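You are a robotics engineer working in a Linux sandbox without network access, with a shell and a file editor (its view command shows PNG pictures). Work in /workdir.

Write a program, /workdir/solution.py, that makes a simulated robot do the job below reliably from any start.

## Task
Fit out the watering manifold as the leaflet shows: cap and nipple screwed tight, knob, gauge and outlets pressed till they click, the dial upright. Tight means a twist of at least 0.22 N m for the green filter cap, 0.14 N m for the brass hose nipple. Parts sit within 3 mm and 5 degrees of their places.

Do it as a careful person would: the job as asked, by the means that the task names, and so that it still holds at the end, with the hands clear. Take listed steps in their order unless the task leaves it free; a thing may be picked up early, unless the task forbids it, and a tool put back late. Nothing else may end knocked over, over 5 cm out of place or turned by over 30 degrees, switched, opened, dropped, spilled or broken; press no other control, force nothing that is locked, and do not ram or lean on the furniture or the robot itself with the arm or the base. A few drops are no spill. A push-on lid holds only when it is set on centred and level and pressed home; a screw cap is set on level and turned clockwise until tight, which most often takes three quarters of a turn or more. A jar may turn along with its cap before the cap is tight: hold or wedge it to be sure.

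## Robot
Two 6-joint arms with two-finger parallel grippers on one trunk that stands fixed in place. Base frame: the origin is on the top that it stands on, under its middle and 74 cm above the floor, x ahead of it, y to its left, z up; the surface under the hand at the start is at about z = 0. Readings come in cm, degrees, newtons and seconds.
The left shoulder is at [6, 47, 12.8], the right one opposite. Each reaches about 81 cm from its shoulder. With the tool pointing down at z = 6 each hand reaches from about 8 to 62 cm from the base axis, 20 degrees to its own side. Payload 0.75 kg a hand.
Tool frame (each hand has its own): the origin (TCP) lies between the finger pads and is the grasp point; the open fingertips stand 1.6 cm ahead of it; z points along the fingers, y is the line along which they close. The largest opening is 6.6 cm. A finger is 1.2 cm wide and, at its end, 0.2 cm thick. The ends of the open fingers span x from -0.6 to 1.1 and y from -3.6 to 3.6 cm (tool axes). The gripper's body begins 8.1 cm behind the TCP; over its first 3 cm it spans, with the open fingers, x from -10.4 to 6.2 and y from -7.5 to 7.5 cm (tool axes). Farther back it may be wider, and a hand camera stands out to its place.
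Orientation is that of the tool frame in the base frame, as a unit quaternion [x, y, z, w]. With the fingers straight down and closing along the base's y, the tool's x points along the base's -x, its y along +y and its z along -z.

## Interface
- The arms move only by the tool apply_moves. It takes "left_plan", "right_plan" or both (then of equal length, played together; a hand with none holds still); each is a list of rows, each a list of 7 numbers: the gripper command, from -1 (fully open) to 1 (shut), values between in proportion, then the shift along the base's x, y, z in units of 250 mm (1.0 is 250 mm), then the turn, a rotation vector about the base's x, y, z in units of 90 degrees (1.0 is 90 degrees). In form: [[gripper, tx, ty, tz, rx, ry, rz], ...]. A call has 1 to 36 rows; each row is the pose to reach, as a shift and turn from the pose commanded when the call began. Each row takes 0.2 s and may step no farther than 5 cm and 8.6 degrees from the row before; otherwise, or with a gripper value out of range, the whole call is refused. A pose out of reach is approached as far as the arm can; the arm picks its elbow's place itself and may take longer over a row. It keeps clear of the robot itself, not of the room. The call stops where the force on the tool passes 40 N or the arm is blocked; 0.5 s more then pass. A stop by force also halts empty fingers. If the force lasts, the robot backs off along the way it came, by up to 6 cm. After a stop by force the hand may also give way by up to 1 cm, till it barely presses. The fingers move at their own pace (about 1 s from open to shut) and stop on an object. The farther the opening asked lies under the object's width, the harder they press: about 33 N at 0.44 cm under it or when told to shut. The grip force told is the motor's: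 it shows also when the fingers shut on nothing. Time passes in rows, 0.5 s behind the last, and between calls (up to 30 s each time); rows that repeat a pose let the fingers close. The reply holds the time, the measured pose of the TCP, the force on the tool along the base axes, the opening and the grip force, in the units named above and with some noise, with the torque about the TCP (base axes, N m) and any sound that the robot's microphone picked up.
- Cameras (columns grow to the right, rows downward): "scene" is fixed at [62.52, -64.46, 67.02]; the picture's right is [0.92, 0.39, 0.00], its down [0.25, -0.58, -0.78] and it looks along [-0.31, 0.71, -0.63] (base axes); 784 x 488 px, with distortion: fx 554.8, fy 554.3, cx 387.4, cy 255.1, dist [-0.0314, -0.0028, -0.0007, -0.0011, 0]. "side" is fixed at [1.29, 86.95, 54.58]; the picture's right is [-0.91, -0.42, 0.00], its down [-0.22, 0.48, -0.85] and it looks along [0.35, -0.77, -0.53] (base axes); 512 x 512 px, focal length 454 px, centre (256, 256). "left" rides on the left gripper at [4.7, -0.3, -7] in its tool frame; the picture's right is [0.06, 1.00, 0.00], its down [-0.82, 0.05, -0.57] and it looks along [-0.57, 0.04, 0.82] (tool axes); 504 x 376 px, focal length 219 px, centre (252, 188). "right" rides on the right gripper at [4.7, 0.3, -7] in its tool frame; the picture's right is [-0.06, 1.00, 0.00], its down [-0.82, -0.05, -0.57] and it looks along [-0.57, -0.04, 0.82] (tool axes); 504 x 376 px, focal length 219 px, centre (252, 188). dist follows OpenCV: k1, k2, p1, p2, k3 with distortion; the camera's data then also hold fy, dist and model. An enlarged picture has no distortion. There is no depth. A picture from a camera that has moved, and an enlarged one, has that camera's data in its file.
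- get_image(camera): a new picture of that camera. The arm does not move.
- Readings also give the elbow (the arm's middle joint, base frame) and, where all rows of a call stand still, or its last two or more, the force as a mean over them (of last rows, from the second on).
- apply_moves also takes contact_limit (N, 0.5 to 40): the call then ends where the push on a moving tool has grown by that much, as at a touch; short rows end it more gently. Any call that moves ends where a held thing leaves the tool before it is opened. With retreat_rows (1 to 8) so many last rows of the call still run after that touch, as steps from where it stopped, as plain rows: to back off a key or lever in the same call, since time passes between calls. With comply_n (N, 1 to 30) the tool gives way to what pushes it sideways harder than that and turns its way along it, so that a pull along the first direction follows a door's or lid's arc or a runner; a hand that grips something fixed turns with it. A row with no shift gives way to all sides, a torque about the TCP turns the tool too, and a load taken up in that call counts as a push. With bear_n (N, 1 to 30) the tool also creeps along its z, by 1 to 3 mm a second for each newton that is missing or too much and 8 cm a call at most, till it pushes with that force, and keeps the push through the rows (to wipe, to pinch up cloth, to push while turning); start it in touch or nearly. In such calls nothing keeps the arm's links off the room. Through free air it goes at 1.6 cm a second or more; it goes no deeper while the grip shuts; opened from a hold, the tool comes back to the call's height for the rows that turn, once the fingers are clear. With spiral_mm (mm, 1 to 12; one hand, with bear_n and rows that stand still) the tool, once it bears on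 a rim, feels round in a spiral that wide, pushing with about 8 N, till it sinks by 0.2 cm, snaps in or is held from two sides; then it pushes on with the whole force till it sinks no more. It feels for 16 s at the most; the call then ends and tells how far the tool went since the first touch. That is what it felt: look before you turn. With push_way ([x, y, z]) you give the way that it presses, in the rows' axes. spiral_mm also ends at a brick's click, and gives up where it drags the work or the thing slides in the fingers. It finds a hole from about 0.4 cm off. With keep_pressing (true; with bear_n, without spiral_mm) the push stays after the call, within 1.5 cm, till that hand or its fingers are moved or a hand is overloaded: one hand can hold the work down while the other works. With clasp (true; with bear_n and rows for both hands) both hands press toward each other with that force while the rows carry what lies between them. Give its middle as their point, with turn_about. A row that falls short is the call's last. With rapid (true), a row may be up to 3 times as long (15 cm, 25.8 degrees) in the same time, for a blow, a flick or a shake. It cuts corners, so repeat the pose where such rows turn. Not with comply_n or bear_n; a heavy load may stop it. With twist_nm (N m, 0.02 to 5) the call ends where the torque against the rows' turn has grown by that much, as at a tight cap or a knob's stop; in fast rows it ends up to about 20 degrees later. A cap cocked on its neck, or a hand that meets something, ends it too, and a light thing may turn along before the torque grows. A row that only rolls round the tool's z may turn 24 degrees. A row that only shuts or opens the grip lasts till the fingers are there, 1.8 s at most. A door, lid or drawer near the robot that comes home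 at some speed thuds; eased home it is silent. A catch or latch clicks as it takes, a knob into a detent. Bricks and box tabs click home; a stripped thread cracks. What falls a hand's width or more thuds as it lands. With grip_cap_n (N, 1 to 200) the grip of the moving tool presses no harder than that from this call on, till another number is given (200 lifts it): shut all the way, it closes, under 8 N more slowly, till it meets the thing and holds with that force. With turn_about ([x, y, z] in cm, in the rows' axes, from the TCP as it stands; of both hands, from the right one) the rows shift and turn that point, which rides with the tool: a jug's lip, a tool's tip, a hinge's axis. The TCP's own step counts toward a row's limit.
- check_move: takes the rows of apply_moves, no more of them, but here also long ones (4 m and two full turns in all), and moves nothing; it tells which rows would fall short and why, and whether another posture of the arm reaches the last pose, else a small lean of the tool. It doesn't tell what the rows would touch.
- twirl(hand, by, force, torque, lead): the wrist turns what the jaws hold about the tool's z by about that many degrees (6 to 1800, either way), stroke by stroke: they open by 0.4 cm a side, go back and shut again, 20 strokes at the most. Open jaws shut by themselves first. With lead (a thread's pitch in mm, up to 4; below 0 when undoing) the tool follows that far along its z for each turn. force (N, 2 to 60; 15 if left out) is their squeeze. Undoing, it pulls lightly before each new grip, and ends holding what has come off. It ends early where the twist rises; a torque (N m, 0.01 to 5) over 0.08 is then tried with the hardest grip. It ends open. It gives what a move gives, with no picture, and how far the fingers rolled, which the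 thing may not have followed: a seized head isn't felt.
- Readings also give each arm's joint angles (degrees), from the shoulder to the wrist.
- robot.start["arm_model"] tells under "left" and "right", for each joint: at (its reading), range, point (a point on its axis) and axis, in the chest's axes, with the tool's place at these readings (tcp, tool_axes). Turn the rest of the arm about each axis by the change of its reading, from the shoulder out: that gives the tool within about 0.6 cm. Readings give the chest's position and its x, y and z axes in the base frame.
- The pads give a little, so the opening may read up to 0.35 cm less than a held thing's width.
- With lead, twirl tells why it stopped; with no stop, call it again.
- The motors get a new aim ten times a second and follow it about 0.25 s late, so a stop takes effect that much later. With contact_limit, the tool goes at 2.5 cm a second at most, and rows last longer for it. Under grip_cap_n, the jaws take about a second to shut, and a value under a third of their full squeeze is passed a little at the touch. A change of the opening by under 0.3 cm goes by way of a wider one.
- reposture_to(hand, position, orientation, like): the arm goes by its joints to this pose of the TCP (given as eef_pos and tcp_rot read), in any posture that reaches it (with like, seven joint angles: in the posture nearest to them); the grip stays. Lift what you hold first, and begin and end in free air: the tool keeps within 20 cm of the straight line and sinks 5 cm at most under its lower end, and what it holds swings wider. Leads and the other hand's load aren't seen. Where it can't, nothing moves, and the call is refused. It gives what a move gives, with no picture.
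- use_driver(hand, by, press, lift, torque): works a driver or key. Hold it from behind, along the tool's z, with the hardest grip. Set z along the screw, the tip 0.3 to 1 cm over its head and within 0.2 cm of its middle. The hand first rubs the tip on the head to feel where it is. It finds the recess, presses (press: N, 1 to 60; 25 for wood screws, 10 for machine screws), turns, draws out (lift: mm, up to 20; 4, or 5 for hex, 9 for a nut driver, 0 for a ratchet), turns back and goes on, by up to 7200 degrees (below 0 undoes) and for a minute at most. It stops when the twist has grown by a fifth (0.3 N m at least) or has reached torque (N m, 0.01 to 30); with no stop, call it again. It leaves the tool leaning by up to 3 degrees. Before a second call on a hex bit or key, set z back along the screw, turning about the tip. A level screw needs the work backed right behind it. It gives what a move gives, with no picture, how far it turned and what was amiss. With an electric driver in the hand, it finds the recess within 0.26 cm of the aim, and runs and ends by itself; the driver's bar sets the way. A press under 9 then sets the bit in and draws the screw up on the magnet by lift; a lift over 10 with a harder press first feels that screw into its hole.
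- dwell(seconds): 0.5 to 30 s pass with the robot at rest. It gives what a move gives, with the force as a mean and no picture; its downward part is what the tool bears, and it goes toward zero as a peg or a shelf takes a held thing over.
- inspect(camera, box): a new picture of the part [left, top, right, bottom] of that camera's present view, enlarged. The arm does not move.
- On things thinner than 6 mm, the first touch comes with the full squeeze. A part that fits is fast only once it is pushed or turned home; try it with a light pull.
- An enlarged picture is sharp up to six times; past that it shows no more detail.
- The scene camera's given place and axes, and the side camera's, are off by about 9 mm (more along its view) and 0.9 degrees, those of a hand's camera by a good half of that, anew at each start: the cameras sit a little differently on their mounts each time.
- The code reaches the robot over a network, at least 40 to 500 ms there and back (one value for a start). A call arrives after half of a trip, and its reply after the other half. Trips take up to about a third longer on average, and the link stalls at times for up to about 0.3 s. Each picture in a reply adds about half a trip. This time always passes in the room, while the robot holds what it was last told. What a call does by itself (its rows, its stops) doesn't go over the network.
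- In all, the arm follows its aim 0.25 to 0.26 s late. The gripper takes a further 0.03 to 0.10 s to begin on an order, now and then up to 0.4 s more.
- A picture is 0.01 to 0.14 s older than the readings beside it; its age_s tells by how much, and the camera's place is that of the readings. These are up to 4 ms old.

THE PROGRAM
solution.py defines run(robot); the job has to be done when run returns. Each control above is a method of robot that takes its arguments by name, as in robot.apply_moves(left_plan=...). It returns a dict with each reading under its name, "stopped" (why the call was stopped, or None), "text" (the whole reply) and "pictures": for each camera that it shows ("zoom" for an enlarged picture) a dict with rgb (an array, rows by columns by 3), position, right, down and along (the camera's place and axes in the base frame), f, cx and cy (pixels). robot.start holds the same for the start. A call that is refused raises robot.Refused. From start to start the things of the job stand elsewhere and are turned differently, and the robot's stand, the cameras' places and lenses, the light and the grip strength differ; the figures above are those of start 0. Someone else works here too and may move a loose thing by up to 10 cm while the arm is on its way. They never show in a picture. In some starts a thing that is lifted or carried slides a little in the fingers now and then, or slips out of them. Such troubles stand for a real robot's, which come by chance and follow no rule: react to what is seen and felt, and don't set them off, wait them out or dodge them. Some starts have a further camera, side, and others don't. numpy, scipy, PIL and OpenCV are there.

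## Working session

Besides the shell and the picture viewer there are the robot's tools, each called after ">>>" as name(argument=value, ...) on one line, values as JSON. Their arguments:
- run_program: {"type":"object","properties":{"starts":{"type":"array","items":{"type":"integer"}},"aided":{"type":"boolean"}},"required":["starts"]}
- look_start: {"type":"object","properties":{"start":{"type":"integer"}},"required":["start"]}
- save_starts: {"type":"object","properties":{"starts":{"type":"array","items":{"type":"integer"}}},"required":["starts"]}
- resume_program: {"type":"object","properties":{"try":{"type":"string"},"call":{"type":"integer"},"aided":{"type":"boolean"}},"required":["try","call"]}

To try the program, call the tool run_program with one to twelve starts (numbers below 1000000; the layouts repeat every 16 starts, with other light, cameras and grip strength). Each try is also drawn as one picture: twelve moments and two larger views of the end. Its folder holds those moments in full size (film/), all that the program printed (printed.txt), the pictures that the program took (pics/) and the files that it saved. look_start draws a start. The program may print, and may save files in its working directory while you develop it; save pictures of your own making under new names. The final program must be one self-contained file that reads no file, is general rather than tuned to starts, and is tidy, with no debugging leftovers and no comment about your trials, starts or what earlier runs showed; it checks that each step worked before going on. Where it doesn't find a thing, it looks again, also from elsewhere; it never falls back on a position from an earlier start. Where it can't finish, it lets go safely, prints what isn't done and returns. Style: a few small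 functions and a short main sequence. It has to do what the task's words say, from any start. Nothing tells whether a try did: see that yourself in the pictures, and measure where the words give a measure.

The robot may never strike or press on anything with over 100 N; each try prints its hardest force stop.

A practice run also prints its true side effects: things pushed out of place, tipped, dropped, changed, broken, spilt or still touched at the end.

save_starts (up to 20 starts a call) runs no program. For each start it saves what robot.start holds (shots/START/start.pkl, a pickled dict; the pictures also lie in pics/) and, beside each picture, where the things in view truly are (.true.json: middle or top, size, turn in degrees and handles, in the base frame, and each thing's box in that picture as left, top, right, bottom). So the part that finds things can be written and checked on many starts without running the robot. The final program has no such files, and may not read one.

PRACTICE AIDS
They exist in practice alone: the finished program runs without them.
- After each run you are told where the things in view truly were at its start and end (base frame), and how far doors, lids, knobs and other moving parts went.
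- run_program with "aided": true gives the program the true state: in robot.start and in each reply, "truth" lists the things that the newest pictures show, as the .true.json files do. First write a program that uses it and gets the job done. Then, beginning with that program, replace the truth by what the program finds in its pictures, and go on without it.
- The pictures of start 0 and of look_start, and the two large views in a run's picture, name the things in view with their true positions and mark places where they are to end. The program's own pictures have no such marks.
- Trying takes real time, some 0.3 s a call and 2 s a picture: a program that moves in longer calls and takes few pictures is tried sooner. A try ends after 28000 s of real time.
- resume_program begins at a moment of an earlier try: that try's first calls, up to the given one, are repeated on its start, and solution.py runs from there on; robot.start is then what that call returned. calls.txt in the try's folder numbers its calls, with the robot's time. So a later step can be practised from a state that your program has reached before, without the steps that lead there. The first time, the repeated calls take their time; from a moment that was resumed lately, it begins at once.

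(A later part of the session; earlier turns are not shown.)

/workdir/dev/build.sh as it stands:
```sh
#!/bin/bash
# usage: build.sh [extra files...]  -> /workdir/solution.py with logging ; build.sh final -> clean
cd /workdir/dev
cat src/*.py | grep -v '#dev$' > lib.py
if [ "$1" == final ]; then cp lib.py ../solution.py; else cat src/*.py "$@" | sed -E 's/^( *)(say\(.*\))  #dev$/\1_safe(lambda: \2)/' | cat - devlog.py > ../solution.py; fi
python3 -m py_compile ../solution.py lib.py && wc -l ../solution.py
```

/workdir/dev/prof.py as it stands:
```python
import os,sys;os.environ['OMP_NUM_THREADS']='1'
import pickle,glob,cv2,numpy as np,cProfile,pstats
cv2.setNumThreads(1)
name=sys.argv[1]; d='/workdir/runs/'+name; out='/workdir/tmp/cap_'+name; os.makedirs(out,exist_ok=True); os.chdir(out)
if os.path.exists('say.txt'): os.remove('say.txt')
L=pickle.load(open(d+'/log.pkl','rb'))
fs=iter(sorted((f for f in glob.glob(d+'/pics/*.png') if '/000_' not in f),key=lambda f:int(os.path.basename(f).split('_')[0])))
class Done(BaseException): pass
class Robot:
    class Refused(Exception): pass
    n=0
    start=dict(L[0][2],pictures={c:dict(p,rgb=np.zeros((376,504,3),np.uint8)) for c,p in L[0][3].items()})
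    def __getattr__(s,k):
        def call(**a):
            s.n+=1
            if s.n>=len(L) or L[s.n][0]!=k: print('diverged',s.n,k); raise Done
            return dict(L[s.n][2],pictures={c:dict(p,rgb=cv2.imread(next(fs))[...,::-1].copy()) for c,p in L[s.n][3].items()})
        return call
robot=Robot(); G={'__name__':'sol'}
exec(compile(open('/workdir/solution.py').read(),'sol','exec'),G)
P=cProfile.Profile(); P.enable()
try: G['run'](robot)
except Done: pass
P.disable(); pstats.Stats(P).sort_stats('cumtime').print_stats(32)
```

```bash
cd /workdir; dev/build.sh; timeout 500 python3 dev/prof.py 025_start76 2>&1 | head -20; tail -30 tmp/cap_025_start76/say.txt
```

```text
1682 ../solution.py
diverged 97 apply_moves
calls 97 real 55 cpu 56
         7577041 function calls (7566292 primitive calls) in 55.079 seconds

   Ordered by: cumulative time
   List reduced from 583 to 32 due to restriction <32>

   ncalls  tottime  percall  cumtime  percall filename:lineno(function)
        1    0.000    0.000   55.079   55.079 sol:1669(run)
        1    0.000    0.000   55.074   55.074 sol:1631(run)
        1    0.000    0.000   32.805   32.805 sol:1615(do_step)
        1    0.000    0.000   32.805   32.805 sol:1576(attempt)
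        1    0.001    0.001   29.486   29.486 sol:1264(find)
        1    0.003    0.003   24.602   24.602 sol:1195(survey)
        2    0.002    0.001   22.260   11.130 sol:1138(calibrate)
       25    0.002    0.000   20.660    0.826 sol:357(locate)
      309    1.334    0.004   19.356    0.063 sol:318(fit)
35637/25188    0.021    0.000   19.122    0.001 {built-in method builtins.max}
       30    0.709    0.024   14.383    0.479 sol:287(search)
     3457    0.107    0.000   14.030    0.004 {built-in method builtins.sum}
right 0.70/1.5 0.66/0.9 0.69/1.0 0.67/1.3 0.67/1.5 0.68/2.2 4

== ring call 35 t 73.2 cpu 23
leaflets [(array([49.7 ,  4.45]), 0.5), (array([ 49.73, -70.47]), 0.61)]
  found plug [ 44.57 -11.54   0.18] 1.42
  found plug [ 10.39 -31.58   0.19] 1.33
  found dripper [41.62 -7.54 -0.05] 1.12
  found dripper [ 40.58 -14.92  -0.05] 1.11
  found dripper [25.29 -6.84 -0.08] 1.09
  found gauge [43.05  3.06  0.03] 1.07
  found ring [31.9 50.   0.1] 1.03
  found nipple [48.89 34.61 -0.1 ] 0.89
  found cap [16.22 19.69  0.  ] 0.81
  found screen [19.39 26.26  0.6 ] 0.8
  found knob [23.37 34.18 -1.06] 0.79
  found mister [ 35.32 -32.01   0.87] 0.78
  found mister [ 41.53 -27.51   0.81] 0.77
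  found mister [ 40.34 -33.03   0.84] 0.72
   likeness 0.78/0.63/179 0.86/0.64/3
 study ring left share 0.86 [32.06 49.89 -0.2 ] axis [ 0.03 -0.04  1.  ] T[32.3, 49.9] tilt 0 yaw 10.0 z[0.0, 0.5] call 78
 pick left [0. 0.] (1.3, 0, 0) share 0.85 [-0.05  0.07 -0.19] call 81 t 176.9
  at [-0.04 -0.02 -0.1 ]
  width 4.66 T[32.3, 49.9] tilt 1 yaw 9.0 z[0.0, 0.6]
   held 0.92 0.93 > 0.93  [ 1.25  0.17 -0.09] [ 0.   -0.01 -0.08] w 4.66 T[32.0, 10.8] tilt 1 yaw 9.0 z[10.2, 10.8] call 88
   held 0.94 0.94 > 0.94  [-0.12 -0.2  -0.  ] [-0.01  0.    0.02] w 4.66 T[31.6, 10.2] tilt 1 yaw 12.0 z[8.9, 9.5] call 90
   manifold 0.67 [-0.11 -0.06  0.04]
  miss [ 0.43  0.87 -3.07] [-0.17  0.15 -1.4 ]
   held 0.90 0.91 > 0.91  [-0.07  0.02 -0.07] [0. 0. 0.] w 4.66 T[31.4, 10.4] tilt 0 yaw 12.0 z[7.6, 8.1] call 93
   manifold 0.68 [-0.15 -0.07  0.04]
  miss [-0.04  0.09 -2.95] [-0.03  0.   -0.01]
```

>>> run_program(starts=[89,90,82,85,91,93,80,83], aided=true)

```text
start 89: the program ran to its end; ended at 1078 s after 566 calls; force stops 0; side effects: none; picture: runs/026_start89/film.png
truly, at the start (base frame, cm): yellow filter screen middle [25.1, 24.3, 2.9], turned -97.0 degrees; orange seal ring middle [21.1, 41.3, 0.3], turned -23.0 degrees; green filter cap middle [43.4, 16.2, 2.0], turned 82.0 degrees; brass hose nipple middle [16.6, 9.6, 2.1], turned -108.0 degrees; black tap knob middle [19.1, 15.6, 1.7], turned -28.0 degrees; pressure gauge middle [54.6, 30.0, 2.0], turned 17.0 degrees; white blanking plug middle [8.1, -12.2, 1.5], turned 153.0 degrees; white blanking plug middle [13.8, -13.4, 1.5], turned 86.0 degrees; red dripper middle [45.4, -33.3, 2.1], turned 8.0 degrees; red dripper middle [43.4, 1.9, 2.1], turned -58.0 degrees; red dripper middle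 [47.9, -28.5, 2.1], turned 168.0 degrees; blue mister middle [35.9, -26.9, 4.2], turned -88.0 degrees; blue mister middle [41.0, -21.1, 4.2], turned -88.0 degrees; blue mister middle [41.1, -26.7, 4.2], turned -88.0 degrees; outlet block middle [33.3, -24.2, 0.9], turned -88.0 degrees; fitting block middle [36.5, 34.5, 0.9], turned -90.0 degrees
truly, at the end (base frame, cm): yellow filter screen middle [31.5, 10.3, 5.9], turned -101.0 degrees; orange seal ring middle [31.4, 10.5, 5.5], turned -5.0 degrees; green filter cap middle [31.5, 10.4, 7.7], turned 74.0 degrees; brass hose nipple middle [31.5, 21.2, 6.7], turned -123.0 degrees; black tap knob middle [31.5, 16.2, 5.9], turned -88.0 degrees; pressure gauge middle [31.5, 4.4, 6.2], turned -90.0 degrees; white blanking plug middle [28.5, -8.6, 5.7], turned 152.0 degrees; white blanking plug middle [34.5, -4.4, 5.7], turned 86.0 degrees; red dripper middle [28.5, -4.4, 6.3], turned 68.0 degrees; red dripper middle [28.5, -0.2, 6.3], turned 17.0 degrees; red dripper middle [28.5, -12.8, 6.3], turned -131.0 degrees; blue mister middle [34.5, -0.2, 7.8], turned -88.0 degrees; blue mister middle [34.5, -8.6, 7.8], turned -90.0 degrees; blue mister middle [34.5, -12.8, 7.8], turned -15.0 degrees; dark slat middle [28.0, -50.5, 0.8], turned -92.0 degrees; dark slat middle [33.2, -50.1, 0.8], turned -89.0 degrees
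The manifold is fitted out.
calls 567 real 1791 cpu 232

start 90: the program ran to its end; ended at 1763 s after 729 calls; force stops 0; side effects: none; picture: runs/026_start90/film.png
truly, at the start (base frame, cm): yellow filter screen middle [7.4, 34.3, 2.9], turned 67.0 degrees; orange seal ring middle [30.6, 25.8, 0.3], turned -29.0 degrees; green filter cap middle [21.4, 4.5, 2.0], turned -167.0 degrees; brass hose nipple middle [58.9, 31.2, 1.3], turned 16.0 degrees; black tap knob middle [16.3, 15.1, 1.7], turned -164.0 degrees; pressure gauge middle [34.9, 12.2, 2.8], turned -116.0 degrees; white blanking plug middle [20.3, -19.0, 1.5], turned -121.0 degrees; white blanking plug middle [10.9, -29.4, 1.5], turned -27.0 degrees; red dripper middle [31.1, -18.1, 2.9], turned 30.0 degrees; red dripper middle [51.9, -34.6, 2.1], turned 172.0 degrees; red dripper middle [32.0, -49.8, 2.1], turned 153.0 degrees; blue mister middle [36.9, -35.9, 4.2], turned -83.0 degrees; blue mister middle [41.4, -29.7, 4.2], turned -83.0 degrees; blue mister middle [42.0, -35.3, 4.2], turned -83.0 degrees; outlet block middle [34.0, -33.4, 0.9], turned -83.0 degrees; manifold leaflet middle [58.1, -5.0, 13.3], turned -91.0 degrees
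truly, at the end (base frame, cm): yellow filter screen middle [31.5, 0.5, 5.9], turned 169.0 degrees; orange seal ring middle [31.5, 0.4, 5.5], turned -29.0 degrees; green filter cap middle [31.5, 0.4, 7.7], turned 95.0 degrees; brass hose nipple middle [31.5, 11.2, 6.7], turned 11.0 degrees; black tap knob middle [31.5, 6.2, 5.9], turned 136.0 degrees; pressure gauge middle [31.5, -5.6, 6.2], turned -91.0 degrees; white blanking plug middle [34.5, -14.4, 5.7], turned -123.0 degrees; white blanking plug middle [28.5, -18.6, 5.7], turned -29.0 degrees; red dripper middle [28.5, -10.2, 6.3], turned 44.0 degrees; red dripper middle [28.5, -22.8, 6.3], turned -143.0 degrees; red dripper middle [28.5, -14.4, 6.3], turned -57.0 degrees; blue mister middle [34.5, -10.2, 7.8], turned -82.0 degrees; blue mister middle [34.5, -18.6, 7.8], turned -82.0 degrees; blue mister middle [34.5, -22.8, 7.8], turned -143.0 degrees; eye nut middle [21.5, -56.5, 1.8], turned 0.0 degrees; dark slat middle [33.2, -60.1, 0.8], turned -89.0 degrees
gauge: no way was found to take a gauge
The manifold is fitted out.
calls 730 real 2881 cpu 611

start 82: the program ran to its end; ended at 1287 s after 584 calls; force stops 0; side effects: none; picture: runs/026_start82/film.png
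truly, at the start (base frame, cm): yellow filter screen middle [46.7, 23.5, 2.9], turned -52.0 degrees; orange seal ring middle [31.3, 54.2, 0.3], turned 131.0 degrees; green filter cap middle [21.2, 18.5, 2.0], turned 9.0 degrees; brass hose nipple middle [40.9, 30.4, 2.3], turned -29.0 degrees; black tap knob middle [58.8, 43.9, 1.7], turned -81.0 degrees; pressure gauge middle [45.0, 13.7, 2.0], turned 19.0 degrees; white blanking plug middle [24.6, -7.3, 1.5], turned 123.0 degrees; white blanking plug middle [22.4, -1.3, 1.5], turned -33.0 degrees; red dripper middle [47.5, -1.3, 2.1], turned 32.0 degrees; red dripper middle [14.2, -5.2, 2.1], turned 145.0 degrees; red dripper middle [24.0, -13.0, 2.1], turned -163.0 degrees; blue mister middle [40.9, -25.8, 4.2], turned -88.0 degrees; blue mister middle [46.0, -20.1, 4.2], turned -88.0 degrees; blue mister middle [46.1, -25.7, 4.2], turned -88.0 degrees; outlet block middle [38.3, -23.1, 0.9], turned -88.0 degrees; fitting block middle [39.2, 38.0, 0.9], turned -89.0 degrees
truly, at the end (base frame, cm): yellow filter screen middle [36.5, 15.3, 5.9], turned -57.0 degrees; orange seal ring middle [36.4, 15.4, 5.5], turned 59.0 degrees; green filter cap middle [36.5, 15.4, 7.7], turned -2.0 degrees; brass hose nipple middle [36.5, 26.2, 6.7], turned -147.0 degrees; black tap knob middle [36.5, 21.2, 5.9], turned 10.0 degrees; pressure gauge middle [36.5, 9.4, 6.2], turned -90.0 degrees; white blanking plug middle [39.5, 0.6, 5.7], turned 124.0 degrees; white blanking plug middle [33.5, -3.6, 5.7], turned -33.0 degrees; red dripper middle [33.5, 4.8, 6.3], turned 17.0 degrees; red dripper middle [33.5, -7.8, 6.3], turned -154.0 degrees; red dripper middle [33.5, 0.6, 6.3], turned -101.0 degrees; blue mister middle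 [39.5, 4.8, 7.8], turned -42.0 degrees; blue mister middle [39.5, -3.6, 7.8], turned -89.0 degrees; blue mister middle [39.5, -7.8, 7.8], turned 10.0 degrees; eye nut middle [26.5, -48.5, 1.8], turned 0.0 degrees; dark slat middle [33.0, -45.5, 0.8], turned -92.0 degrees
The manifold is fitted out.
calls 585 real 1996 cpu 261

start 85: the program ran to its end; ended at 1244 s after 597 calls; force stops 0; side effects: none; picture: runs/026_start85/film.png
truly, at the start (base frame, cm): yellow filter screen middle [45.9, 17.3, 2.9], turned -140.0 degrees; orange seal ring middle [23.8, 22.4, 0.3], turned 10.0 degrees; green filter cap middle [47.9, 41.1, 2.8], turned -163.0 degrees; brass hose nipple middle [53.9, 46.7, 2.1], turned -97.0 degrees; black tap knob middle [17.6, 34.0, 1.7], turned -16.0 degrees; pressure gauge middle [21.3, 10.5, 2.0], turned -75.0 degrees; white blanking plug middle [24.0, 2.3, 1.5], turned -98.0 degrees; white blanking plug middle [50.9, -1.4, 1.5], turned -38.0 degrees; red dripper middle [23.0, -1.9, 2.1], turned 25.0 degrees; red dripper middle [36.2, -8.6, 2.1], turned -147.0 degrees; red dripper middle [50.9, -25.5, 2.1], turned -146.0 degrees; blue mister middle [40.1, -18.8, 4.2], turned -90.0 degrees; blue mister middle [45.3, -13.2, 4.2], turned -90.0 degrees; blue mister middle [45.3, -18.8, 4.2], turned -90.0 degrees; outlet block middle [37.5, -16.0, 0.9], turned -90.0 degrees; fitting block middle [38.1, 48.3, 0.9], turned -76.0 degrees
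truly, at the end (base frame, cm): yellow filter screen middle [36.5, 20.4, 5.9], turned -143.0 degrees; orange seal ring middle [36.5, 20.5, 5.5], turned 5.0 degrees; green filter cap middle [36.5, 20.4, 7.7], turned 45.0 degrees; brass hose nipple middle [36.5, 31.2, 6.7], turned -97.0 degrees; black tap knob middle [36.5, 26.2, 5.9], turned 59.0 degrees; pressure gauge middle [36.5, 14.4, 6.2], turned -90.0 degrees; white blanking plug middle [39.5, 5.6, 5.7], turned -159.0 degrees; white blanking plug middle [33.5, 1.4, 5.7], turned -83.0 degrees; red dripper middle [33.5, 5.6, 6.3], turned -49.0 degrees; red dripper middle [33.5, 9.8, 6.3], turned -73.0 degrees; red dripper middle [33.5, -2.8, 6.3], turned -86.0 degrees; blue mister middle [39.5, 9.8, 7.8], turned -30.0 degrees; blue mister middle [39.5, 1.4, 7.8], turned -90.0 degrees; blue mister middle [39.5, -2.8, 7.8], turned -32.0 degrees; eye nut middle [26.5, -43.5, 1.8], turned 0.0 degrees; slat basket floor middle [36.5, -60.0, 4.9], turned -90.0 degrees
cap: the cap had been moved
The manifold is fitted out.
calls 598 real 1983 cpu 269

start 91: the program ran to its end; ended at 1194 s after 553 calls; force stops 0; side effects: none; picture: runs/026_start91/film.png
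truly, at the start (base frame, cm): yellow filter screen middle [46.9, 31.8, 2.9], turned -82.0 degrees; orange seal ring middle [17.4, -4.0, 0.3], turned 93.0 degrees; green filter cap middle [27.2, 35.3, 2.0], turned -91.0 degrees; brass hose nipple middle [40.3, 16.6, 3.9], turned 148.0 degrees; black tap knob middle [45.8, 1.9, 1.7], turned -165.0 degrees; pressure gauge middle [22.1, 17.5, 2.0], turned 172.0 degrees; white blanking plug middle [18.6, -16.0, 1.5], turned 171.0 degrees; white blanking plug middle [5.5, -24.7, 1.5], turned 122.0 degrees; red dripper middle [44.3, -22.6, 0.9], turned 171.0 degrees; red dripper middle [43.5, -4.5, 2.1], turned 111.0 degrees; red dripper middle [14.4, -26.9, 2.1], turned 8.0 degrees; blue mister middle [43.0, -42.1, 4.2], turned -97.0 degrees; blue mister middle [48.8, -37.1, 4.2], turned -97.0 degrees; blue mister middle [48.1, -42.7, 4.2], turned -97.0 degrees; fitting block middle [34.4, 21.2, 0.9], turned -93.0 degrees; manifold leaflet middle [59.1, -7.3, 13.3], turned -90.0 degrees
truly, at the end (base frame, cm): yellow filter screen middle [31.5, 0.3, 5.9], turned -77.0 degrees; orange seal ring middle [31.4, 0.4, 5.5], turned 90.0 degrees; green filter cap middle [31.5, 0.4, 7.7], turned -98.0 degrees; brass hose nipple middle [31.5, 11.2, 6.7], turned 148.0 degrees; black tap knob middle [31.5, 6.2, 5.9], turned 120.0 degrees; pressure gauge middle [31.5, -5.6, 6.2], turned -90.0 degrees; white blanking plug middle [34.5, -14.4, 5.7], turned 171.0 degrees; white blanking plug middle [28.5, -18.6, 5.7], turned 122.0 degrees; red dripper middle [28.5, -14.4, 6.3], turned 82.0 degrees; red dripper middle [28.5, -10.2, 6.3], turned 142.0 degrees; red dripper middle [28.5, -22.8, 6.3], turned 52.0 degrees; blue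 mister middle [34.5, -10.2, 7.8], turned -97.0 degrees; blue mister middle [34.5, -22.8, 7.8], turned -38.0 degrees; blue mister middle [34.5, -18.6, 7.8], turned -98.0 degrees; eye nut middle [21.5, -56.5, 1.8], turned 0.0 degrees; dark slat middle [33.2, -60.1, 0.8], turned -89.0 degrees
The manifold is fitted out.
calls 554 real 1933 cpu 251

start 93: the program ran to its end; ended at 1207 s after 585 calls; force stops 0; side effects: none; picture: runs/026_start93/film.png
truly, at the start (base frame, cm): yellow filter screen middle [22.3, 16.0, 2.9], turned 13.0 degrees; orange seal ring middle [22.1, 0.4, 0.3], turned 35.0 degrees; green filter cap middle [45.8, 14.1, 2.4], turned -99.0 degrees; brass hose nipple middle [28.6, 12.2, 2.1], turned -86.0 degrees; black tap knob middle [46.5, 26.0, 1.7], turned -17.0 degrees; pressure gauge middle [18.8, 37.7, 2.0], turned 19.0 degrees; white blanking plug middle [48.0, -31.5, 1.5], turned 40.0 degrees; white blanking plug middle [34.6, -36.0, 1.5], turned -157.0 degrees; red dripper middle [31.5, -2.0, 2.9], turned 156.0 degrees; red dripper middle [16.9, 7.1, 2.1], turned -132.0 degrees; red dripper middle [22.5, -9.3, 2.1], turned -4.0 degrees; blue mister middle [42.4, -22.6, 4.2], turned -86.0 degrees; blue mister middle [47.2, -16.7, 4.2], turned -86.0 degrees; blue mister middle [47.6, -22.3, 4.2], turned -86.0 degrees; outlet block middle [39.6, -20.0, 0.9], turned -86.0 degrees; manifold leaflet middle [62.5, 10.1, 13.3], turned -92.0 degrees
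truly, at the end (base frame, cm): yellow filter screen middle [36.5, 15.4, 5.9], turned 9.0 degrees; orange seal ring middle [36.5, 15.4, 5.5], turned 32.0 degrees; green filter cap middle [36.5, 15.4, 7.7], turned -38.0 degrees; brass hose nipple middle [36.5, 26.2, 6.7], turned -86.0 degrees; black tap knob middle [36.5, 21.2, 5.9], turned -45.0 degrees; pressure gauge middle [36.5, 9.4, 6.2], turned -90.0 degrees; white blanking plug middle [33.5, -3.6, 5.7], turned 40.0 degrees; white blanking plug middle [39.5, 0.6, 5.7], turned -111.0 degrees; red dripper middle [33.5, 4.8, 6.3], turned 171.0 degrees; red dripper middle [33.5, -7.8, 6.3], turned -71.0 degrees; red dripper middle [33.5, 0.6, 6.3], turned 71.0 degrees; blue mister middle [39.5, 4.8, 7.8], turned -42.0 degrees; blue mister middle [39.5, -3.6, 7.8], turned -87.0 degrees; blue mister middle [39.5, -7.8, 7.8], turned -27.0 degrees; eye nut middle [26.5, -48.5, 1.8], turned 0.0 degrees; dark slat middle [33.0, -45.5, 0.8], turned -92.0 degrees
The manifold is fitted out.
calls 586 real 2013 cpu 342

start 80: the program ran to its end; ended at 1049 s after 575 calls; force stops 0; side effects: none; picture: runs/026_start80/film.png
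truly, at the start (base frame, cm): yellow filter screen middle [55.2, 41.6, 2.9], turned 117.0 degrees; orange seal ring middle [46.7, 6.3, 0.3], turned -47.0 degrees; green filter cap middle [49.6, 22.1, 2.0], turned -143.0 degrees; brass hose nipple middle [45.3, 30.2, 2.1], turned -180.0 degrees; black tap knob middle [25.1, 47.2, 1.7], turned -12.0 degrees; pressure gauge middle [22.3, 39.6, 2.0], turned 48.0 degrees; white blanking plug middle [24.5, 6.8, 1.5], turned 36.0 degrees; white blanking plug middle [49.8, -1.1, 1.5], turned -78.0 degrees; red dripper middle [33.2, 15.0, 2.9], turned -123.0 degrees; red dripper middle [29.1, -34.9, 2.1], turned -47.0 degrees; red dripper middle [17.1, -5.9, 2.1], turned -129.0 degrees; blue mister middle [37.2, -25.4, 4.2], turned -92.0 degrees; blue mister middle [42.6, -20.0, 4.2], turned -92.0 degrees; blue mister middle [42.4, -25.6, 4.2], turned -92.0 degrees; outlet block middle [34.7, -22.5, 0.9], turned -92.0 degrees; fitting block middle [41.5, 39.5, 0.9], turned -90.0 degrees
truly, at the end (base frame, cm): yellow filter screen middle [36.5, 15.5, 5.9], turned 115.0 degrees; orange seal ring middle [36.5, 15.5, 5.5], turned 95.0 degrees; green filter cap middle [36.5, 15.4, 7.7], turned -90.0 degrees; brass hose nipple middle [36.5, 26.2, 6.7], turned 90.0 degrees; black tap knob middle [36.5, 21.2, 5.9], turned -87.0 degrees; pressure gauge middle [36.5, 9.4, 6.2], turned -91.0 degrees; white blanking plug middle [39.5, 0.6, 5.7], turned 6.0 degrees; white blanking plug middle [33.5, -3.6, 5.7], turned -108.0 degrees; red dripper middle [33.5, 4.8, 6.3], turned -94.0 degrees; red dripper middle [33.5, 0.6, 6.3], turned 28.0 degrees; red dripper middle [33.5, -7.8, 6.3], turned -65.0 degrees; blue mister middle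 [39.5, 4.8, 7.8], turned -46.0 degrees; blue mister middle [39.5, -7.8, 7.8], turned -35.0 degrees; blue mister middle [39.5, -3.6, 7.8], turned -94.0 degrees; eye nut middle [26.5, -48.5, 1.8], turned 0.0 degrees; dark slat middle [33.0, -45.5, 0.8], turned -92.0 degrees
The manifold is fitted out.
calls 576 real 1752 cpu 239

start 83: the program ran to its end; ended at 1094 s after 547 calls; force stops 0; side effects: none; picture: runs/026_start83/film.png
truly, at the start (base frame, cm): yellow filter screen middle [20.6, -5.7, 2.9], turned 82.0 degrees; orange seal ring middle [22.5, 35.8, 0.3], turned -98.0 degrees; green filter cap middle [13.3, 21.9, 2.0], turned -56.0 degrees; brass hose nipple middle [44.0, -6.8, 2.1], turned 97.0 degrees; black tap knob middle [35.1, 1.2, 2.5], turned 22.0 degrees; pressure gauge middle [51.3, 43.9, 2.0], turned 161.0 degrees; white blanking plug middle [21.6, -1.6, 1.5], turned -23.0 degrees; white blanking plug middle [16.9, -32.2, 1.5], turned 11.0 degrees; red dripper middle [30.5, -23.6, 2.1], turned -61.0 degrees; red dripper middle [12.3, -23.7, 2.1], turned -147.0 degrees; red dripper middle [13.1, 0.0, 2.1], turned -132.0 degrees; blue mister middle [42.3, -36.8, 4.2], turned -69.0 degrees; blue mister middle [45.2, -29.7, 4.2], turned -69.0 degrees; blue mister middle [47.2, -35.0, 4.2], turned -69.0 degrees; outlet block middle [38.9, -35.1, 0.9], turned -69.0 degrees; fitting block middle [36.5, 29.5, 0.9], turned -90.0 degrees
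truly, at the end (base frame, cm): yellow filter screen middle [31.5, 5.4, 5.9], turned 80.0 degrees; orange seal ring middle [31.5, 5.4, 5.5], turned -97.0 degrees; green filter cap middle [31.5, 5.4, 7.7], turned -82.0 degrees; brass hose nipple middle [31.5, 16.2, 6.7], turned 69.0 degrees; black tap knob middle [31.5, 11.2, 5.9], turned 142.0 degrees; pressure gauge middle [31.5, -0.6, 6.2], turned -91.0 degrees; white blanking plug middle [34.5, -9.4, 5.7], turned -22.0 degrees; white blanking plug middle [28.5, -13.6, 5.7], turned 12.0 degrees; red dripper middle [28.5, -5.2, 6.3], turned -86.0 degrees; red dripper middle [28.5, -17.8, 6.3], turned -101.0 degrees; red dripper middle [28.5, -9.4, 6.3], turned 173.0 degrees; blue mister middle [34.5, -5.2, 7.8], turned -69.0 degrees; blue mister middle [34.5, -13.6, 7.8], turned -71.0 degrees; blue mister middle [34.5, -17.8, 7.8], turned -10.0 degrees; dark slat middle [33.2, -55.1, 0.8], turned -89.0 degrees; dark slat middle [28.0, -55.5, 0.8], turned -92.0 degrees
The manifold is fitted out.
calls 548 real 1763 cpu 236
```

```bash
cd /workdir; cp -r dev/src dev/src_026; grep -n "==\|TROUBLE\|STOP\|HEARD\|SLID\|plan\|set down\|study\|clear\|not arrived" runs/026_start90/say.txt | cut -c1-220
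```

```text
4:== ring call 35 t 72.7 cpu 23
21: study ring left share 0.90 [30.5  25.8  -0.06] axis [0.01 0.   1.  ] T[30.6, 25.8] tilt 0 yaw -29.0 z[0.0, 0.5] call 78
45:== screen call 118 t 243.0 cpu 75
47: study screen left share 0.99 [ 7.25 34.39 -0.13] axis [-0.01 -0.02  1.  ] T[7.4, 34.3] tilt 0 yaw 67.0 z[0.0, 5.8] call 123
63:== cap call 145 t 307.1 cpu 88
65: study cap left share 0.81 [21.25  4.4  -0.12] axis [0.01 0.   1.  ] T[21.4, 4.5] tilt 0 yaw -167.0 z[0.0, 4.0] call 149
84:   STOP stopped in row 26 (left hand): the torque grew by the amount asked; the commanded pose is now the measured one call 195
91:== nipple call 220 t 466.6 cpu 101
93: study nipple left share 0.83 [56.74 31.12  1.81] axis [ 0.94  0.15 -0.31] T[58.9, 31.2] tilt 107 yaw 16.0 z[-0.8, 3.3] call 224
94: plan direct inf relay 8.5 8
98:   not arrived [  0.01  -0.22   0.36 -18.91  -7.25 -20.38] call 236
100: set down [15.9   2.1   1.45] [0.5  0.87 0.  ]
102:== nipple call 242 t 550.8 cpu 144
104: study nipple left share 0.80 [15.29  2.77  1.86] axis [ 0.55  0.78 -0.28] T[16.7, 4.5] tilt 107 yaw 122.0 z[-1.3, 3.8] call 246
105: plan direct inf relay 9.0 26
110: set down [17.78  4.78  0.72] [-0.35 -0.35  0.87]
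112:== nipple call 259 t 619.6 cpu 198
114: study nipple left share 0.42 [17.91  5.22 -0.23] axis [0.01 0.01 1.  ] T[12.1, 11.9] tilt 0 yaw 9.0 z[0.0, 4.2] call 263
127: study nipple left share 0.78 [11.8  11.78 -0.02] axis [ 0. -0.  1.] T[12.1, 11.9] tilt 0 yaw 9.0 z[0.0, 4.2] call 307
146:   STOP stopped in row 16 (left hand): the torque grew by the amount asked; the commanded pose is now the measured one call 347
153:== knob call 371 t 877.3 cpu 261
155: study knob left share 0.72 [16.01 15.03  0.12] axis [0.02 0.   1.  ] T[16.3, 15.1] tilt 0 yaw -164.0 z[0.0, 3.3] call 375
163:   held 0.41 0.77 > 0.77 SLID [-0.17 -1.72  0.06] [-0.14  0.04  0.15] w 2.85 T[31.6, 6.5] tilt 2 yaw -59.0 z[5.6, 9.1] call 391
177:== gauge call 407 t 948.6 cpu 274
179: study gauge right share 0.63 [ 29.95 -15.44  -0.33] axis [0.82 0.01 0.58] T[34.9, 12.2] tilt 0 yaw -116.0 z[0.8, 4.7] call 412
180: plan direct inf relay inf 0
181:TROUBLE no way was found to take a gauge call 412
183:== gauge call 414 t 997.1 cpu 317
185: study gauge right share 0.56 [ 29.64 -15.78   1.53] axis [ 0.92 -0.    0.39] T[34.9, 12.2] tilt 0 yaw -116.0 z[0.8, 4.7] call 418
196: study gauge right share 0.49 [ 32.97 -21.67   2.54] axis [ 0.   -0.99 -0.12] T[34.9, 12.2] tilt 0 yaw -116.0 z[0.8, 4.7] call 462
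198: study gauge right share 0.47 [27.99 -9.9   2.92] axis [ 0.61 -0.48  0.64] T[34.9, 12.2] tilt 0 yaw -116.0 z[0.8, 4.7] call 466
200: study gauge left share 0.94 [35.01 12.38  0.74] axis [-0.06 -0.01  1.  ] T[34.9, 12.2] tilt 0 yaw -116.0 z[0.8, 4.7] call 471
223:== plug call 496 t 1255.2 cpu 465
225: study plug right share 0.88 [ 20.23 -18.96  -0.01] axis [-0.02  0.01  1.  ] T[20.3, -19.0] tilt 0 yaw -121.0 z[0.0, 3.0] call 501
242:== plug call 525 t 1312.7 cpu 476
244: study plug right share 0.74 [ 10.85 -29.19   0.04] axis [-0.02 -0.    1.  ] T[10.9, -29.4] tilt 0 yaw -27.0 z[0.0, 3.0] call 529
261:== dripper call 551 t 1370.6 cpu 491
263: study dripper right share 0.86 [ 31.07 -18.01   0.88] axis [-0.01  0.    1.  ] T[31.1, -18.1] tilt 0 yaw 30.0 z[0.8, 4.9] call 555
280:== dripper call 580 t 1426.2 cpu 501
282: study dripper right share 0.89 [ 31.97 -49.8    0.07] axis [-0.01  0.01  1.  ] T[32.0, -49.8] tilt 0 yaw 153.0 z[0.0, 4.1] call 584
299:== dripper call 608 t 1483.1 cpu 510
301: study dripper right share 0.86 [ 51.78 -34.5    0.15] axis [-0. -0.  1.] T[51.9, -34.6] tilt 0 yaw 172.0 z[0.0, 4.1] call 612
321:== mister call 638 t 1543.3 cpu 522
323: study mister right share 0.79 [ 36.77 -35.84   0.72] axis [-0.01 -0.    1.  ] T[36.9, -35.9] tilt 0 yaw -83.0 z[0.6, 7.7] call 642
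327:   held 0.64 0.90 > 0.90 SLID [-0.46 -4.14  0.16] [-0.46  0.04  0.13] w 1.46 T[35.1, -10.4] tilt 5 yaw -82.0 z[8.6, 15.9] call 652
341:== mister call 667 t 1597.9 cpu 535
343: study gauge right share 0.46 [ 30.   -22.99   3.61] axis [-0.01 -0.82 -0.57] T[31.5, -5.6] tilt 0 yaw -91.0 z[4.2, 8.1] call 671
345: study mister right share 0.79 [ 41.1 -29.8   0.7] axis [-0.01 -0.01  1.  ] T[41.3, -29.9] tilt 0 yaw -84.0 z[0.6, 7.7] call 675
362:== mister call 701 t 1698.8 cpu 594
364: study mister right share 0.80 [ 41.49 -35.58   0.73] axis [-0.01 -0.    1.  ] T[41.6, -35.7] tilt 0 yaw -84.0 z[0.6, 7.7] call 705
```

```bash
cd /workdir; grep -n "TROUBLE\|STOP\|HEARD\|SLID\|plan\|set down\|clear\|not arrived" runs/026_start{85,89,82,91,93,80,83}/say.txt | grep -v "twist\|torque" | cut -c1-240
```

```text
runs/026_start85/say.txt:57: plan direct inf relay 1.1 14
runs/026_start85/say.txt:59:TROUBLE the cap had been moved call 138
runs/026_start85/say.txt:64: plan direct inf relay 1.7 14
runs/026_start85/say.txt:69: set down [14.  3.  0.] [0. 0. 1.]
runs/026_start85/say.txt:221:   HEARD pop
runs/026_start89/say.txt:133: plan direct 13.3 relay 3.8 31
runs/026_start89/say.txt:138:   held 0.61 0.95 > 0.95 SLID [ 4.03 -0.54  1.3 ] [ 0.13 -0.23  0.04] w 3.82 T[17.0, 4.2] tilt 4 yaw -72.0 z[4.9, 9.1] call 300
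runs/026_start89/say.txt:141: set down [17.  4.  0.] [0. 0. 1.]
runs/026_start82/say.txt:86: plan direct inf relay 13.8 8
runs/026_start82/say.txt:91: set down [17.  6.  0.] [0. 0. 1.]
runs/026_start91/say.txt:225: plan direct 7.5 relay 6.9 13
runs/026_start93/say.txt:57: plan direct inf relay 6.8 5
runs/026_start93/say.txt:62: set down [20.65 -2.34  2.36] [0.5  0.87 0.  ]
runs/026_start93/say.txt:67: plan direct inf relay 6.2 29
runs/026_start93/say.txt:72: set down [21.2  -0.46  0.81] [0.3  0.17 0.94]
runs/026_start83/say.txt:85: plan direct inf relay 0.7 87
runs/026_start83/say.txt:90: set down [16.  8.  0.] [0. 0. 1.]
```

```bash
cd /workdir; sed -n 205,235p runs/026_start85/say.txt | cut -c1-220; echo; sed -n 53,72p runs/026_start85/say.txt | cut -c1-220; echo; sed -n 1,20p runs/026_start90/say.txt; sed -n 91,128p runs/026_start90/say.txt | cut -c1-200; sed -n 177,201p runs/026_start90/say.txt | cut -c1-200
```

```text
== dripper call 396 t 861.8 cpu 205
   likeness 0.68/0.55/179 0.92/0.79/0
 study dripper right share 0.92 [35.89 -8.55  0.07] axis [ 0.01 -0.    1.  ] T[36.2, -8.6] tilt 0 yaw -147.0 z[0.0, 4.1] call 400
 pick left [315.  20.] (1.3, 0, 0) share 0.91 [-0.25 -0.05 -0.13] call 404 t 886.9
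  at [ 0.03 -0.2   0.38]
  width 1.74 T[36.1, -8.7] tilt 2 yaw -147.0 z[0.0, 4.1]
   held 0.92 0.92 > 0.92  [-0.7  -0.08  0.33] [0.   0.04 0.04] w 1.74 T[33.7, 9.6] tilt 4 yaw -72.0 z[9.8, 14.1] call 412
   held 0.91 0.92 > 0.92  [-1.24  0.    0.34] [ 0.01  0.06 -0.02] w 1.74 T[33.5, 10.0] tilt 0 yaw -72.0 z[7.3, 11.4] call 414
   manifold 0.75 [-0.12 -0.02 -0.04]
  miss [-0.57 -0.29 -0.34] [-0.06 -0.2  -1.31]
   held 0.91 0.92 > 0.92  [ 0.31 -0.02 -0.18] [ 0.   -0.02 -0.01] w 1.74 T[33.4, 9.9] tilt 1 yaw -72.0 z[6.1, 10.3] call 417
   manifold 0.71 [-0.14 -0.04 -0.03]
  miss [0.79 0.15 0.22] [ 0.03  0.   -0.18]
  bear4 0.56 4 T[33.5, 9.8] tilt 1 yaw -72.0 z[4.8, 9.0]
  in 0.56 4 T[33.5, 9.8] tilt 1 yaw -72.0 z[4.8, 9.0] call 420
  press 8 -0.10 5 T[33.5, 9.8] tilt 1 yaw -73.0 z[4.2, 8.3]
   HEARD pop
   manifold 0.75 [-0.11 -0.03 -0.02]
  seated? share 0.90 [-0.    0.04  0.01] T[33.5, 9.8] tilt 0 yaw -73.0 z[4.2, 8.3]

== dripper call 425 t 919.0 cpu 216
   likeness 0.63/0.50/176 0.88/0.79/0
 study dripper right share 0.88 [22.7  -1.84  0.03] axis [-0. -0.  1.] T[23.0, -1.9] tilt 0 yaw 25.0 z[0.0, 4.1] call 430
 pick left [ 0. 10.] (1.3, 0, 0) share 0.90 [-0.12  0.03 -0.14] call 434 t 949.0
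  at [ 0.03  0.02 -0.04]
  width 1.77 T[23.0, -1.8] tilt 1 yaw 25.0 z[0.0, 4.1]
   held 0.44 0.92 > 0.92  [ 0.62  0.17 -0.03] [ 0.01 -0.02 -0.04] w 1.77 T[33.6, 5.1] tilt 4 yaw -49.0 z[9.3, 13.6] call 443
   held 0.51 0.94 > 0.94  [-0.08 -0.02 -0.04] [-0.01  0.    0.02] w 1.77 T[33.4, 5.5] tilt 1 yaw -50.0 z[7.7, 11.9] call 445
   manifold 0.73 [-0.16  0.03 -0.01]
  miss [0.63 0.72 0.6 ] [-0.05  0.14 -1.76]
   held 0.44 0.94 > 0.94  [-0.3   0.33  0.03] [0.01 0.02 0.02] w 1.77 T[33.4, 5.5] tilt 0 yaw -50.0 z[6.1, 10.2] call 449


== cap call 131 t 263.6 cpu 84
   likeness 0.34/0.34/171 0.45/0.38/12 0.79/0.67/26 0.80/0.68/26 0.81/0.68/26
 study cap left share 0.81 [47.06 41.86  0.8 ] axis [ 0.3  -0.32  0.9 ] T[47.9, 41.1] tilt 26 yaw -163.0 z[-0.4, 6.0] call 135
 plan direct inf relay 1.1 14
 pick left [133.21  20.  ] (1.3, 0, 0) share 0.49 [ 0.04  0.02 -0.27] call 138 t 308.1
TROUBLE the cap had been moved call 138

== cap call 140 t 311.9 cpu 129
   likeness 0.54/0.42/154 0.79/0.52/25
 study cap left share 0.79 [46.96 41.81  0.71] axis [ 0.31 -0.3   0.9 ] T[47.9, 41.1] tilt 26 yaw -163.0 z[-0.4, 6.0] call 144
 plan direct inf relay 1.7 14
 pick left [136.19  10.  ] (1.3, 0, 0) share 0.55 [ 0.03  0.07 -0.26] call 147 t 339.3
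  at [-0.08 -0.06 -0.1 ]
  width 4.46 T[47.8, 41.1] tilt 26 yaw -164.0 z[-0.4, 6.0]
   held 0.77 0.81 > 0.81  [-0.21  2.01 -0.13] [0.2  0.04 0.09] w 4.46 T[14.8, 2.8] tilt 2 yaw 58.0 z[5.6, 9.9] call 154
 set down [14.  3.  0.] [0. 0. 1.]

== cap call 158 t 365.6 cpu 140
   likeness 0.53/0.41/180 0.80/0.58/1

left 0.79/1.6 0.77/1.6 0.80/1.4 0.76/2.4 0.82/1.8 0.77/2.8 2
right 0.67/1.5 0.68/1.2 0.72/2.4 0.68/1.6 0.67/1.4 0.66/2.4 4

== ring call 35 t 72.7 cpu 23
leaflets [(array([48.43, -4.82]), 0.46), (array([ 50.31, -78.97]), 0.46)]
  found plug [ 20.1  -18.95   0.11] 1.23
  found plug [ 10.7  -29.28   0.12] 1.12
  found ring [30.46 25.93 -0.14] 1.09
  found dripper [ 30.9  -18.03   0.87] 1.01
  found dripper [ 51.64 -34.57  -0.02] 1.0
  found dripper [ 31.79 -49.73   0.02] 0.99
  found screen [ 7.26 34.63 -0.11] 0.96
  found knob [16.39 15.29 -0.08] 0.89
  found cap [21.2   4.56 -0.13] 0.86
  found mister [ 36.66 -35.86   0.83] 0.81
  found mister [ 41.79 -35.25   0.82] 0.74
  found mister [ 41.19 -29.74   0.83] 0.72
  found nipple [57.67 31.16 -0.15] 0.7
  found gauge [ 31.6  -13.65  -0.81] 0.59
   likeness 0.89/0.67/180 0.90/0.69/1
== nipple call 220 t 466.6 cpu 101
   likeness 0.43/0.50/177 0.38/0.43/2 0.83/0.66/108 0.79/0.66/107 0.79/0.67/106
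 study nipple left share 0.83 [56.74 31.12  1.81] axis [ 0.94  0.15 -0.31] T[58.9, 31.2] tilt 107 yaw 16.0 z[-0.8, 3.3] call 224
 plan direct inf relay 8.5 8
 pick left [189.23   0.  ] (1.3, 0, 0) share 0.78 [-0.02  0.18 -0.03] call 227 t 516.7
  at [ 0.08 -0.05  0.05]
  width 2.82 T[58.9, 31.3] tilt 107 yaw 34.0 z[-0.9, 3.4]
   not arrived [  0.01  -0.22   0.36 -18.91  -7.25 -20.38] call 236
   held 0.53 0.78 > 0.78  [-0.69  1.71  2.08] [ 0.05 -0.03  0.12] w 2.81 T[16.9, 4.9] tilt 86 yaw 174.0 z[3.9, 7.4] call 238
 set down [15.9   2.1   1.45] [0.5  0.87 0.  ]

== nipple call 242 t 550.8 cpu 144
   likeness 0.34/0.46/91 0.57/0.57/96 0.80/0.68/106 0.79/0.67/106 0.80/0.69/106
 study nipple left share 0.80 [15.29  2.77  1.86] axis [ 0.55  0.78 -0.28] T[16.7, 4.5] tilt 107 yaw 122.0 z[-1.3, 3.8] call 246
 plan direct inf relay 9.0 26
 pick left [ 54.72 -35.  ] (1.3, 0, 0) share 0.90 [ 0.24  0.19 -0.07] call 249 t 595.1
  at [-0.05  0.04  0.08]
  width 2.79 T[16.6, 4.5] tilt 107 yaw 122.0 z[-1.3, 3.8]
   held 0.52 0.90 > 0.90  [-0.15  0.26  0.35] [0.19 0.02 0.09] w 2.79 T[17.5, 3.7] tilt 32 yaw 3.0 z[4.9, 10.6] call 255
 set down [17.78  4.78  0.72] [-0.35 -0.35  0.87]

== nipple call 259 t 619.6 cpu 198
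   likeness 0.23/0.17/149 0.27/0.26/32 0.42/0.42/1 0.41/0.42/1 0.42/0.42/1
 study nipple left share 0.42 [17.91  5.22 -0.23] axis [0.01 0.01 1.  ] T[12.1, 11.9] tilt 0 yaw 9.0 z[0.0, 4.2] call 263
  found plug [ 20.03 -18.9    0.08] 1.2
  found plug [ 10.67 -29.27   0.2 ] 1.17
  found dripper [ 30.91 -18.05   0.89] 1.07
  found dripper [ 51.64 -34.56  -0.05] 1.01
  found dripper [ 31.79 -49.75   0.04] 1.01
  found knob [16.22 15.25 -0.06] 0.97
  found nipple [12.01 12.1   0.01] 0.83
  found mister [ 36.67 -35.86   0.82] 0.76
  found mister [ 41.81 -35.27   0.82] 0.75
  found mister [ 41.16 -29.68   0.81] 0.75
  found gauge [ 31.62 -13.63  -0.81] 0.55
   likeness 0.36/0.38/180 0.78/0.65/0
 study nipple left share 0.78 [11.8  11.78 -0.02] axis [ 0. -0.  1.] T[12.1, 11.9] tilt 0 yaw 9.0 z[0.0, 4.2] call 307
 pick left [0. 0.] (1.3, 0, 0) share 0.75 [ 0.17  0.07 -0.1 ] call 310 t 756.0
== gauge call 407 t 948.6 cpu 274
   likeness 0.46/0.32/4 0.26/0.24/176 0.47/0.49/101 0.63/0.52/55 0.60/0.55/90
 study gauge right share 0.63 [ 29.95 -15.44  -0.33] axis [0.82 0.01 0.58] T[34.9, 12.2] tilt 0 yaw -116.0 z[0.8, 4.7] call 412
 plan direct inf relay inf 0
TROUBLE no way was found to take a gauge call 412

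== gauge call 414 t 997.1 cpu 317
   likeness 0.32/0.26/118 0.41/0.37/55 0.39/0.38/39 0.37/0.38/51 0.56/0.52/67
 study gauge right share 0.56 [ 29.64 -15.78   1.53] axis [ 0.92 -0.    0.39] T[34.9, 12.2] tilt 0 yaw -116.0 z[0.8, 4.7] call 418
  found plug [ 10.7  -29.26   0.22] 1.2
  found plug [ 20.17 -18.99   0.63] 1.18
  found dripper [ 31.85 -49.7   -0.  ] 1.07
  found dripper [ 51.72 -34.58  -0.07] 1.04
  found dripper [ 30.92 -18.04   0.83] 0.99
  found mister [ 36.65 -35.88   0.85] 0.82
  found mister [ 41.17 -29.73   0.8 ] 0.76
  found mister [ 41.83 -35.25   0.8 ] 0.76
  found gauge [ 31.54 -23.2   -0.68] 0.47
   likeness 0.34/0.32/5 0.48/0.37/174 0.47/0.44/97 0.45/0.42/49 0.49/0.49/97
 study gauge right share 0.49 [ 32.97 -21.67   2.54] axis [ 0.   -0.99 -0.12] T[34.9, 12.2] tilt 0 yaw -116.0 z[0.8, 4.7] call 462
   likeness 0.30/0.29/5 0.37/0.29/176 0.47/0.43/50 0.45/0.40/159 0.43/0.40/160
 study gauge right share 0.47 [27.99 -9.9   2.92] axis [ 0.61 -0.48  0.64] T[34.9, 12.2] tilt 0 yaw -116.0 z[0.8, 4.7] call 466
   likeness 0.65/0.51/180 0.94/0.80/4
 study gauge left share 0.94 [35.01 12.38  0.74] axis [-0.06 -0.01  1.  ] T[34.9, 12.2] tilt 0 yaw -116.0 z[0.8, 4.7] call 471
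   dial 1.96 -26.4
```

```bash
cd /workdir; cat dev/z4.py dev/z6.py; python3 dev/z6.py 026_start90 nipple | head -40; python3 dev/z4.py 026_start90 232 242
```

```text
import pickle,numpy as np,sys
L=pickle.load(open('/workdir/runs/%s/log.pkl'%sys.argv[1],'rb'))
for n in range(int(sys.argv[2]),int(sys.argv[3])):
    name,k,r,_=L[n]
    if name!='apply_moves': print(n+1,name); continue
    a='left' if 'left_plan' in k else 'right'; P=np.array(k[a+'_plan'])
    print(n+1,len(P),'g%.1f'%(3.3*(1-P[-1,0])),(P[-1,1:4]*25).round(1),(P[-1,4:]*90).round(),{x:y for x,y in k.items() if 'plan' not in x and x!='push_way'},r[a+'_eef_pos'],'F',r[a+'_force'],'Mz',r[a+'_moment'][2],'w',r[a+'_width'],r[a+'_finger_force'],'STOP' if r['stopped'] else '')
import pickle,sys
L=pickle.load(open('/workdir/runs/%s/log.pkl'%sys.argv[1],'rb')); last=None
for n,(name,k,r,_) in enumerate(L):
    for t in r.get('truth') or []:
        if t['name'].endswith(sys.argv[2]):
            s=(t['centre'],t['tilt'],t['yaw'])
            if s!=last: print(n+1,r.get('time_s'),s)
            last=s
1 0.0 ([58.9, 31.2, 1.3], 107, 16.0)
234 531.3 ([58.9, 31.3, 1.3], 107, 34.0)
235 534.0 ([58.3, 31.5, 3.0], 109, 29.0)
236 538.4 ([36.1, 10.9, 25.7], 97, 22.0)
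237 541.3 ([17.0, 4.9, 5.7], 86, 174.0)
238 None ([16.9, 4.9, 5.6], 86, 174.0)
239 544.2 ([17.0, 3.8, 3.8], 91, 146.0)
240 546.8 ([17.0, 3.7, 1.4], 91, 145.0)
241 548.4 ([17.4, 4.0, 1.3], 107, 45.0)
242 550.8 ([16.7, 4.5, 1.3], 107, 122.0)
252 601.6 ([16.6, 4.5, 1.3], 107, 122.0)
253 604.2 ([16.5, 5.0, 3.7], 106, 123.0)
254 611.6 ([17.5, 3.7, 7.8], 32, 3.0)
255 None ([17.5, 3.7, 7.7], 32, 3.0)
256 614.4 ([16.8, 4.0, 3.7], 30, 6.0)
257 616.0 ([16.8, 3.9, 2.7], 30, 6.0)
258 617.2 ([18.0, 5.0, 2.1], 0, 9.0)
259 619.6 ([17.9, 5.1, 2.1], 0, 9.0)
262 632.4 ([12.1, 11.9, 2.1], 0, 9.0)
313 762.9 ([12.1, 12.0, 2.1], 0, 9.0)
314 765.5 ([12.0, 12.5, 5.0], 2, 9.0)
315 769.1 ([31.6, 10.8, 11.9], 2, 8.0)
317 771.9 ([31.4, 11.1, 9.6], 1, 8.0)
318 None ([31.4, 11.2, 9.5], 1, 8.0)
320 775.4 ([31.5, 11.3, 8.4], 0, 8.0)
321 None ([31.5, 11.3, 8.3], 0, 8.0)
324 780.2 ([31.5, 11.2, 7.3], 0, 6.0)
326 788.5 ([31.5, 11.2, 7.2], 0, 144.0)
333 808.4 ([31.5, 11.2, 7.0], 0, 174.0)
340 831.8 ([31.5, 11.2, 6.8], 0, -157.0)
347 849.5 ([31.5, 11.2, 6.7], 0, 22.0)
348 850.7 ([31.5, 11.2, 6.7], 0, 21.0)
361 867.3 ([31.5, 11.2, 6.7], 0, 20.0)
362 868.3 ([31.5, 11.2, 6.7], 0, 19.0)
363 869.2 ([31.5, 11.2, 6.7], 0, 17.0)
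364 870.3 ([31.5, 11.2, 6.7], 0, 16.0)
365 871.3 ([31.5, 11.2, 6.7], 0, 14.0)
366 872.2 ([31.5, 11.2, 6.7], 0, 13.0)
367 873.2 ([31.5, 11.2, 6.7], 0, 11.0)
233 8 g4.2 [-0.  -0.  -3.6] [0. 0. 0.] {} [58.04, 31.2, 2.43] F [1.6, -1.2, 3.1] Mz 0.0 w 4.2 0.1 
234 1 g0.0 [0. 0. 0.] [0. 0. 0.] {} [58.02, 31.2, 2.4] F [-1.5, -0.6, 3.0] Mz -0.04 w 2.82 20.2 
235 5 g0.0 [0. 0. 4.] [0. 0. 0.] {'contact_limit': 30} [57.54, 31.36, 4.15] F [1.8, -0.4, -5.3] Mz -0.02 w 2.81 20.0 
236 24 g0.0 [-41.4 -28.5   2. ] [ 12. -15.  51.] {} [35.3, 10.02, 26.59] F [9.5, -13.3, 5.4] Mz -0.03 w 2.81 20.0 
237 9 g0.0 [-19.1  -7.2 -20.4] [  1. -12.  22.] {} [15.99, 3.74, 6.31] F [1.6, -10.4, -1.4] Mz 0.06 w 2.81 19.9 
238 inspect
239 6 g0.0 [ 0.2 -1.  -3.1] [-3.  2.  2.] {} [16.08, 2.57, 4.58] F [-0.1, -0.5, 2.9] Mz 0.02 w 2.81 19.7 
240 9 g0.0 [-0.  -0.  -2.4] [0. 0. 0.] {} [16.07, 2.56, 2.18] F [-0.1, -1.8, 3.3] Mz 0.03 w 2.81 20.4 
241 1 g3.7 [0. 0. 0.] [0. 0. 0.] {} [16.08, 2.52, 2.16] F [0.6, -4.9, 0.5] Mz 0.02 w 3.62 0.1 
242 8 g3.7 [0. 0. 7.] [0. 0. 0.] {} [16.09, 2.96, 7.58] F [0.8, -0.7, -5.1] Mz -0.08 w 3.62 0.2 
```

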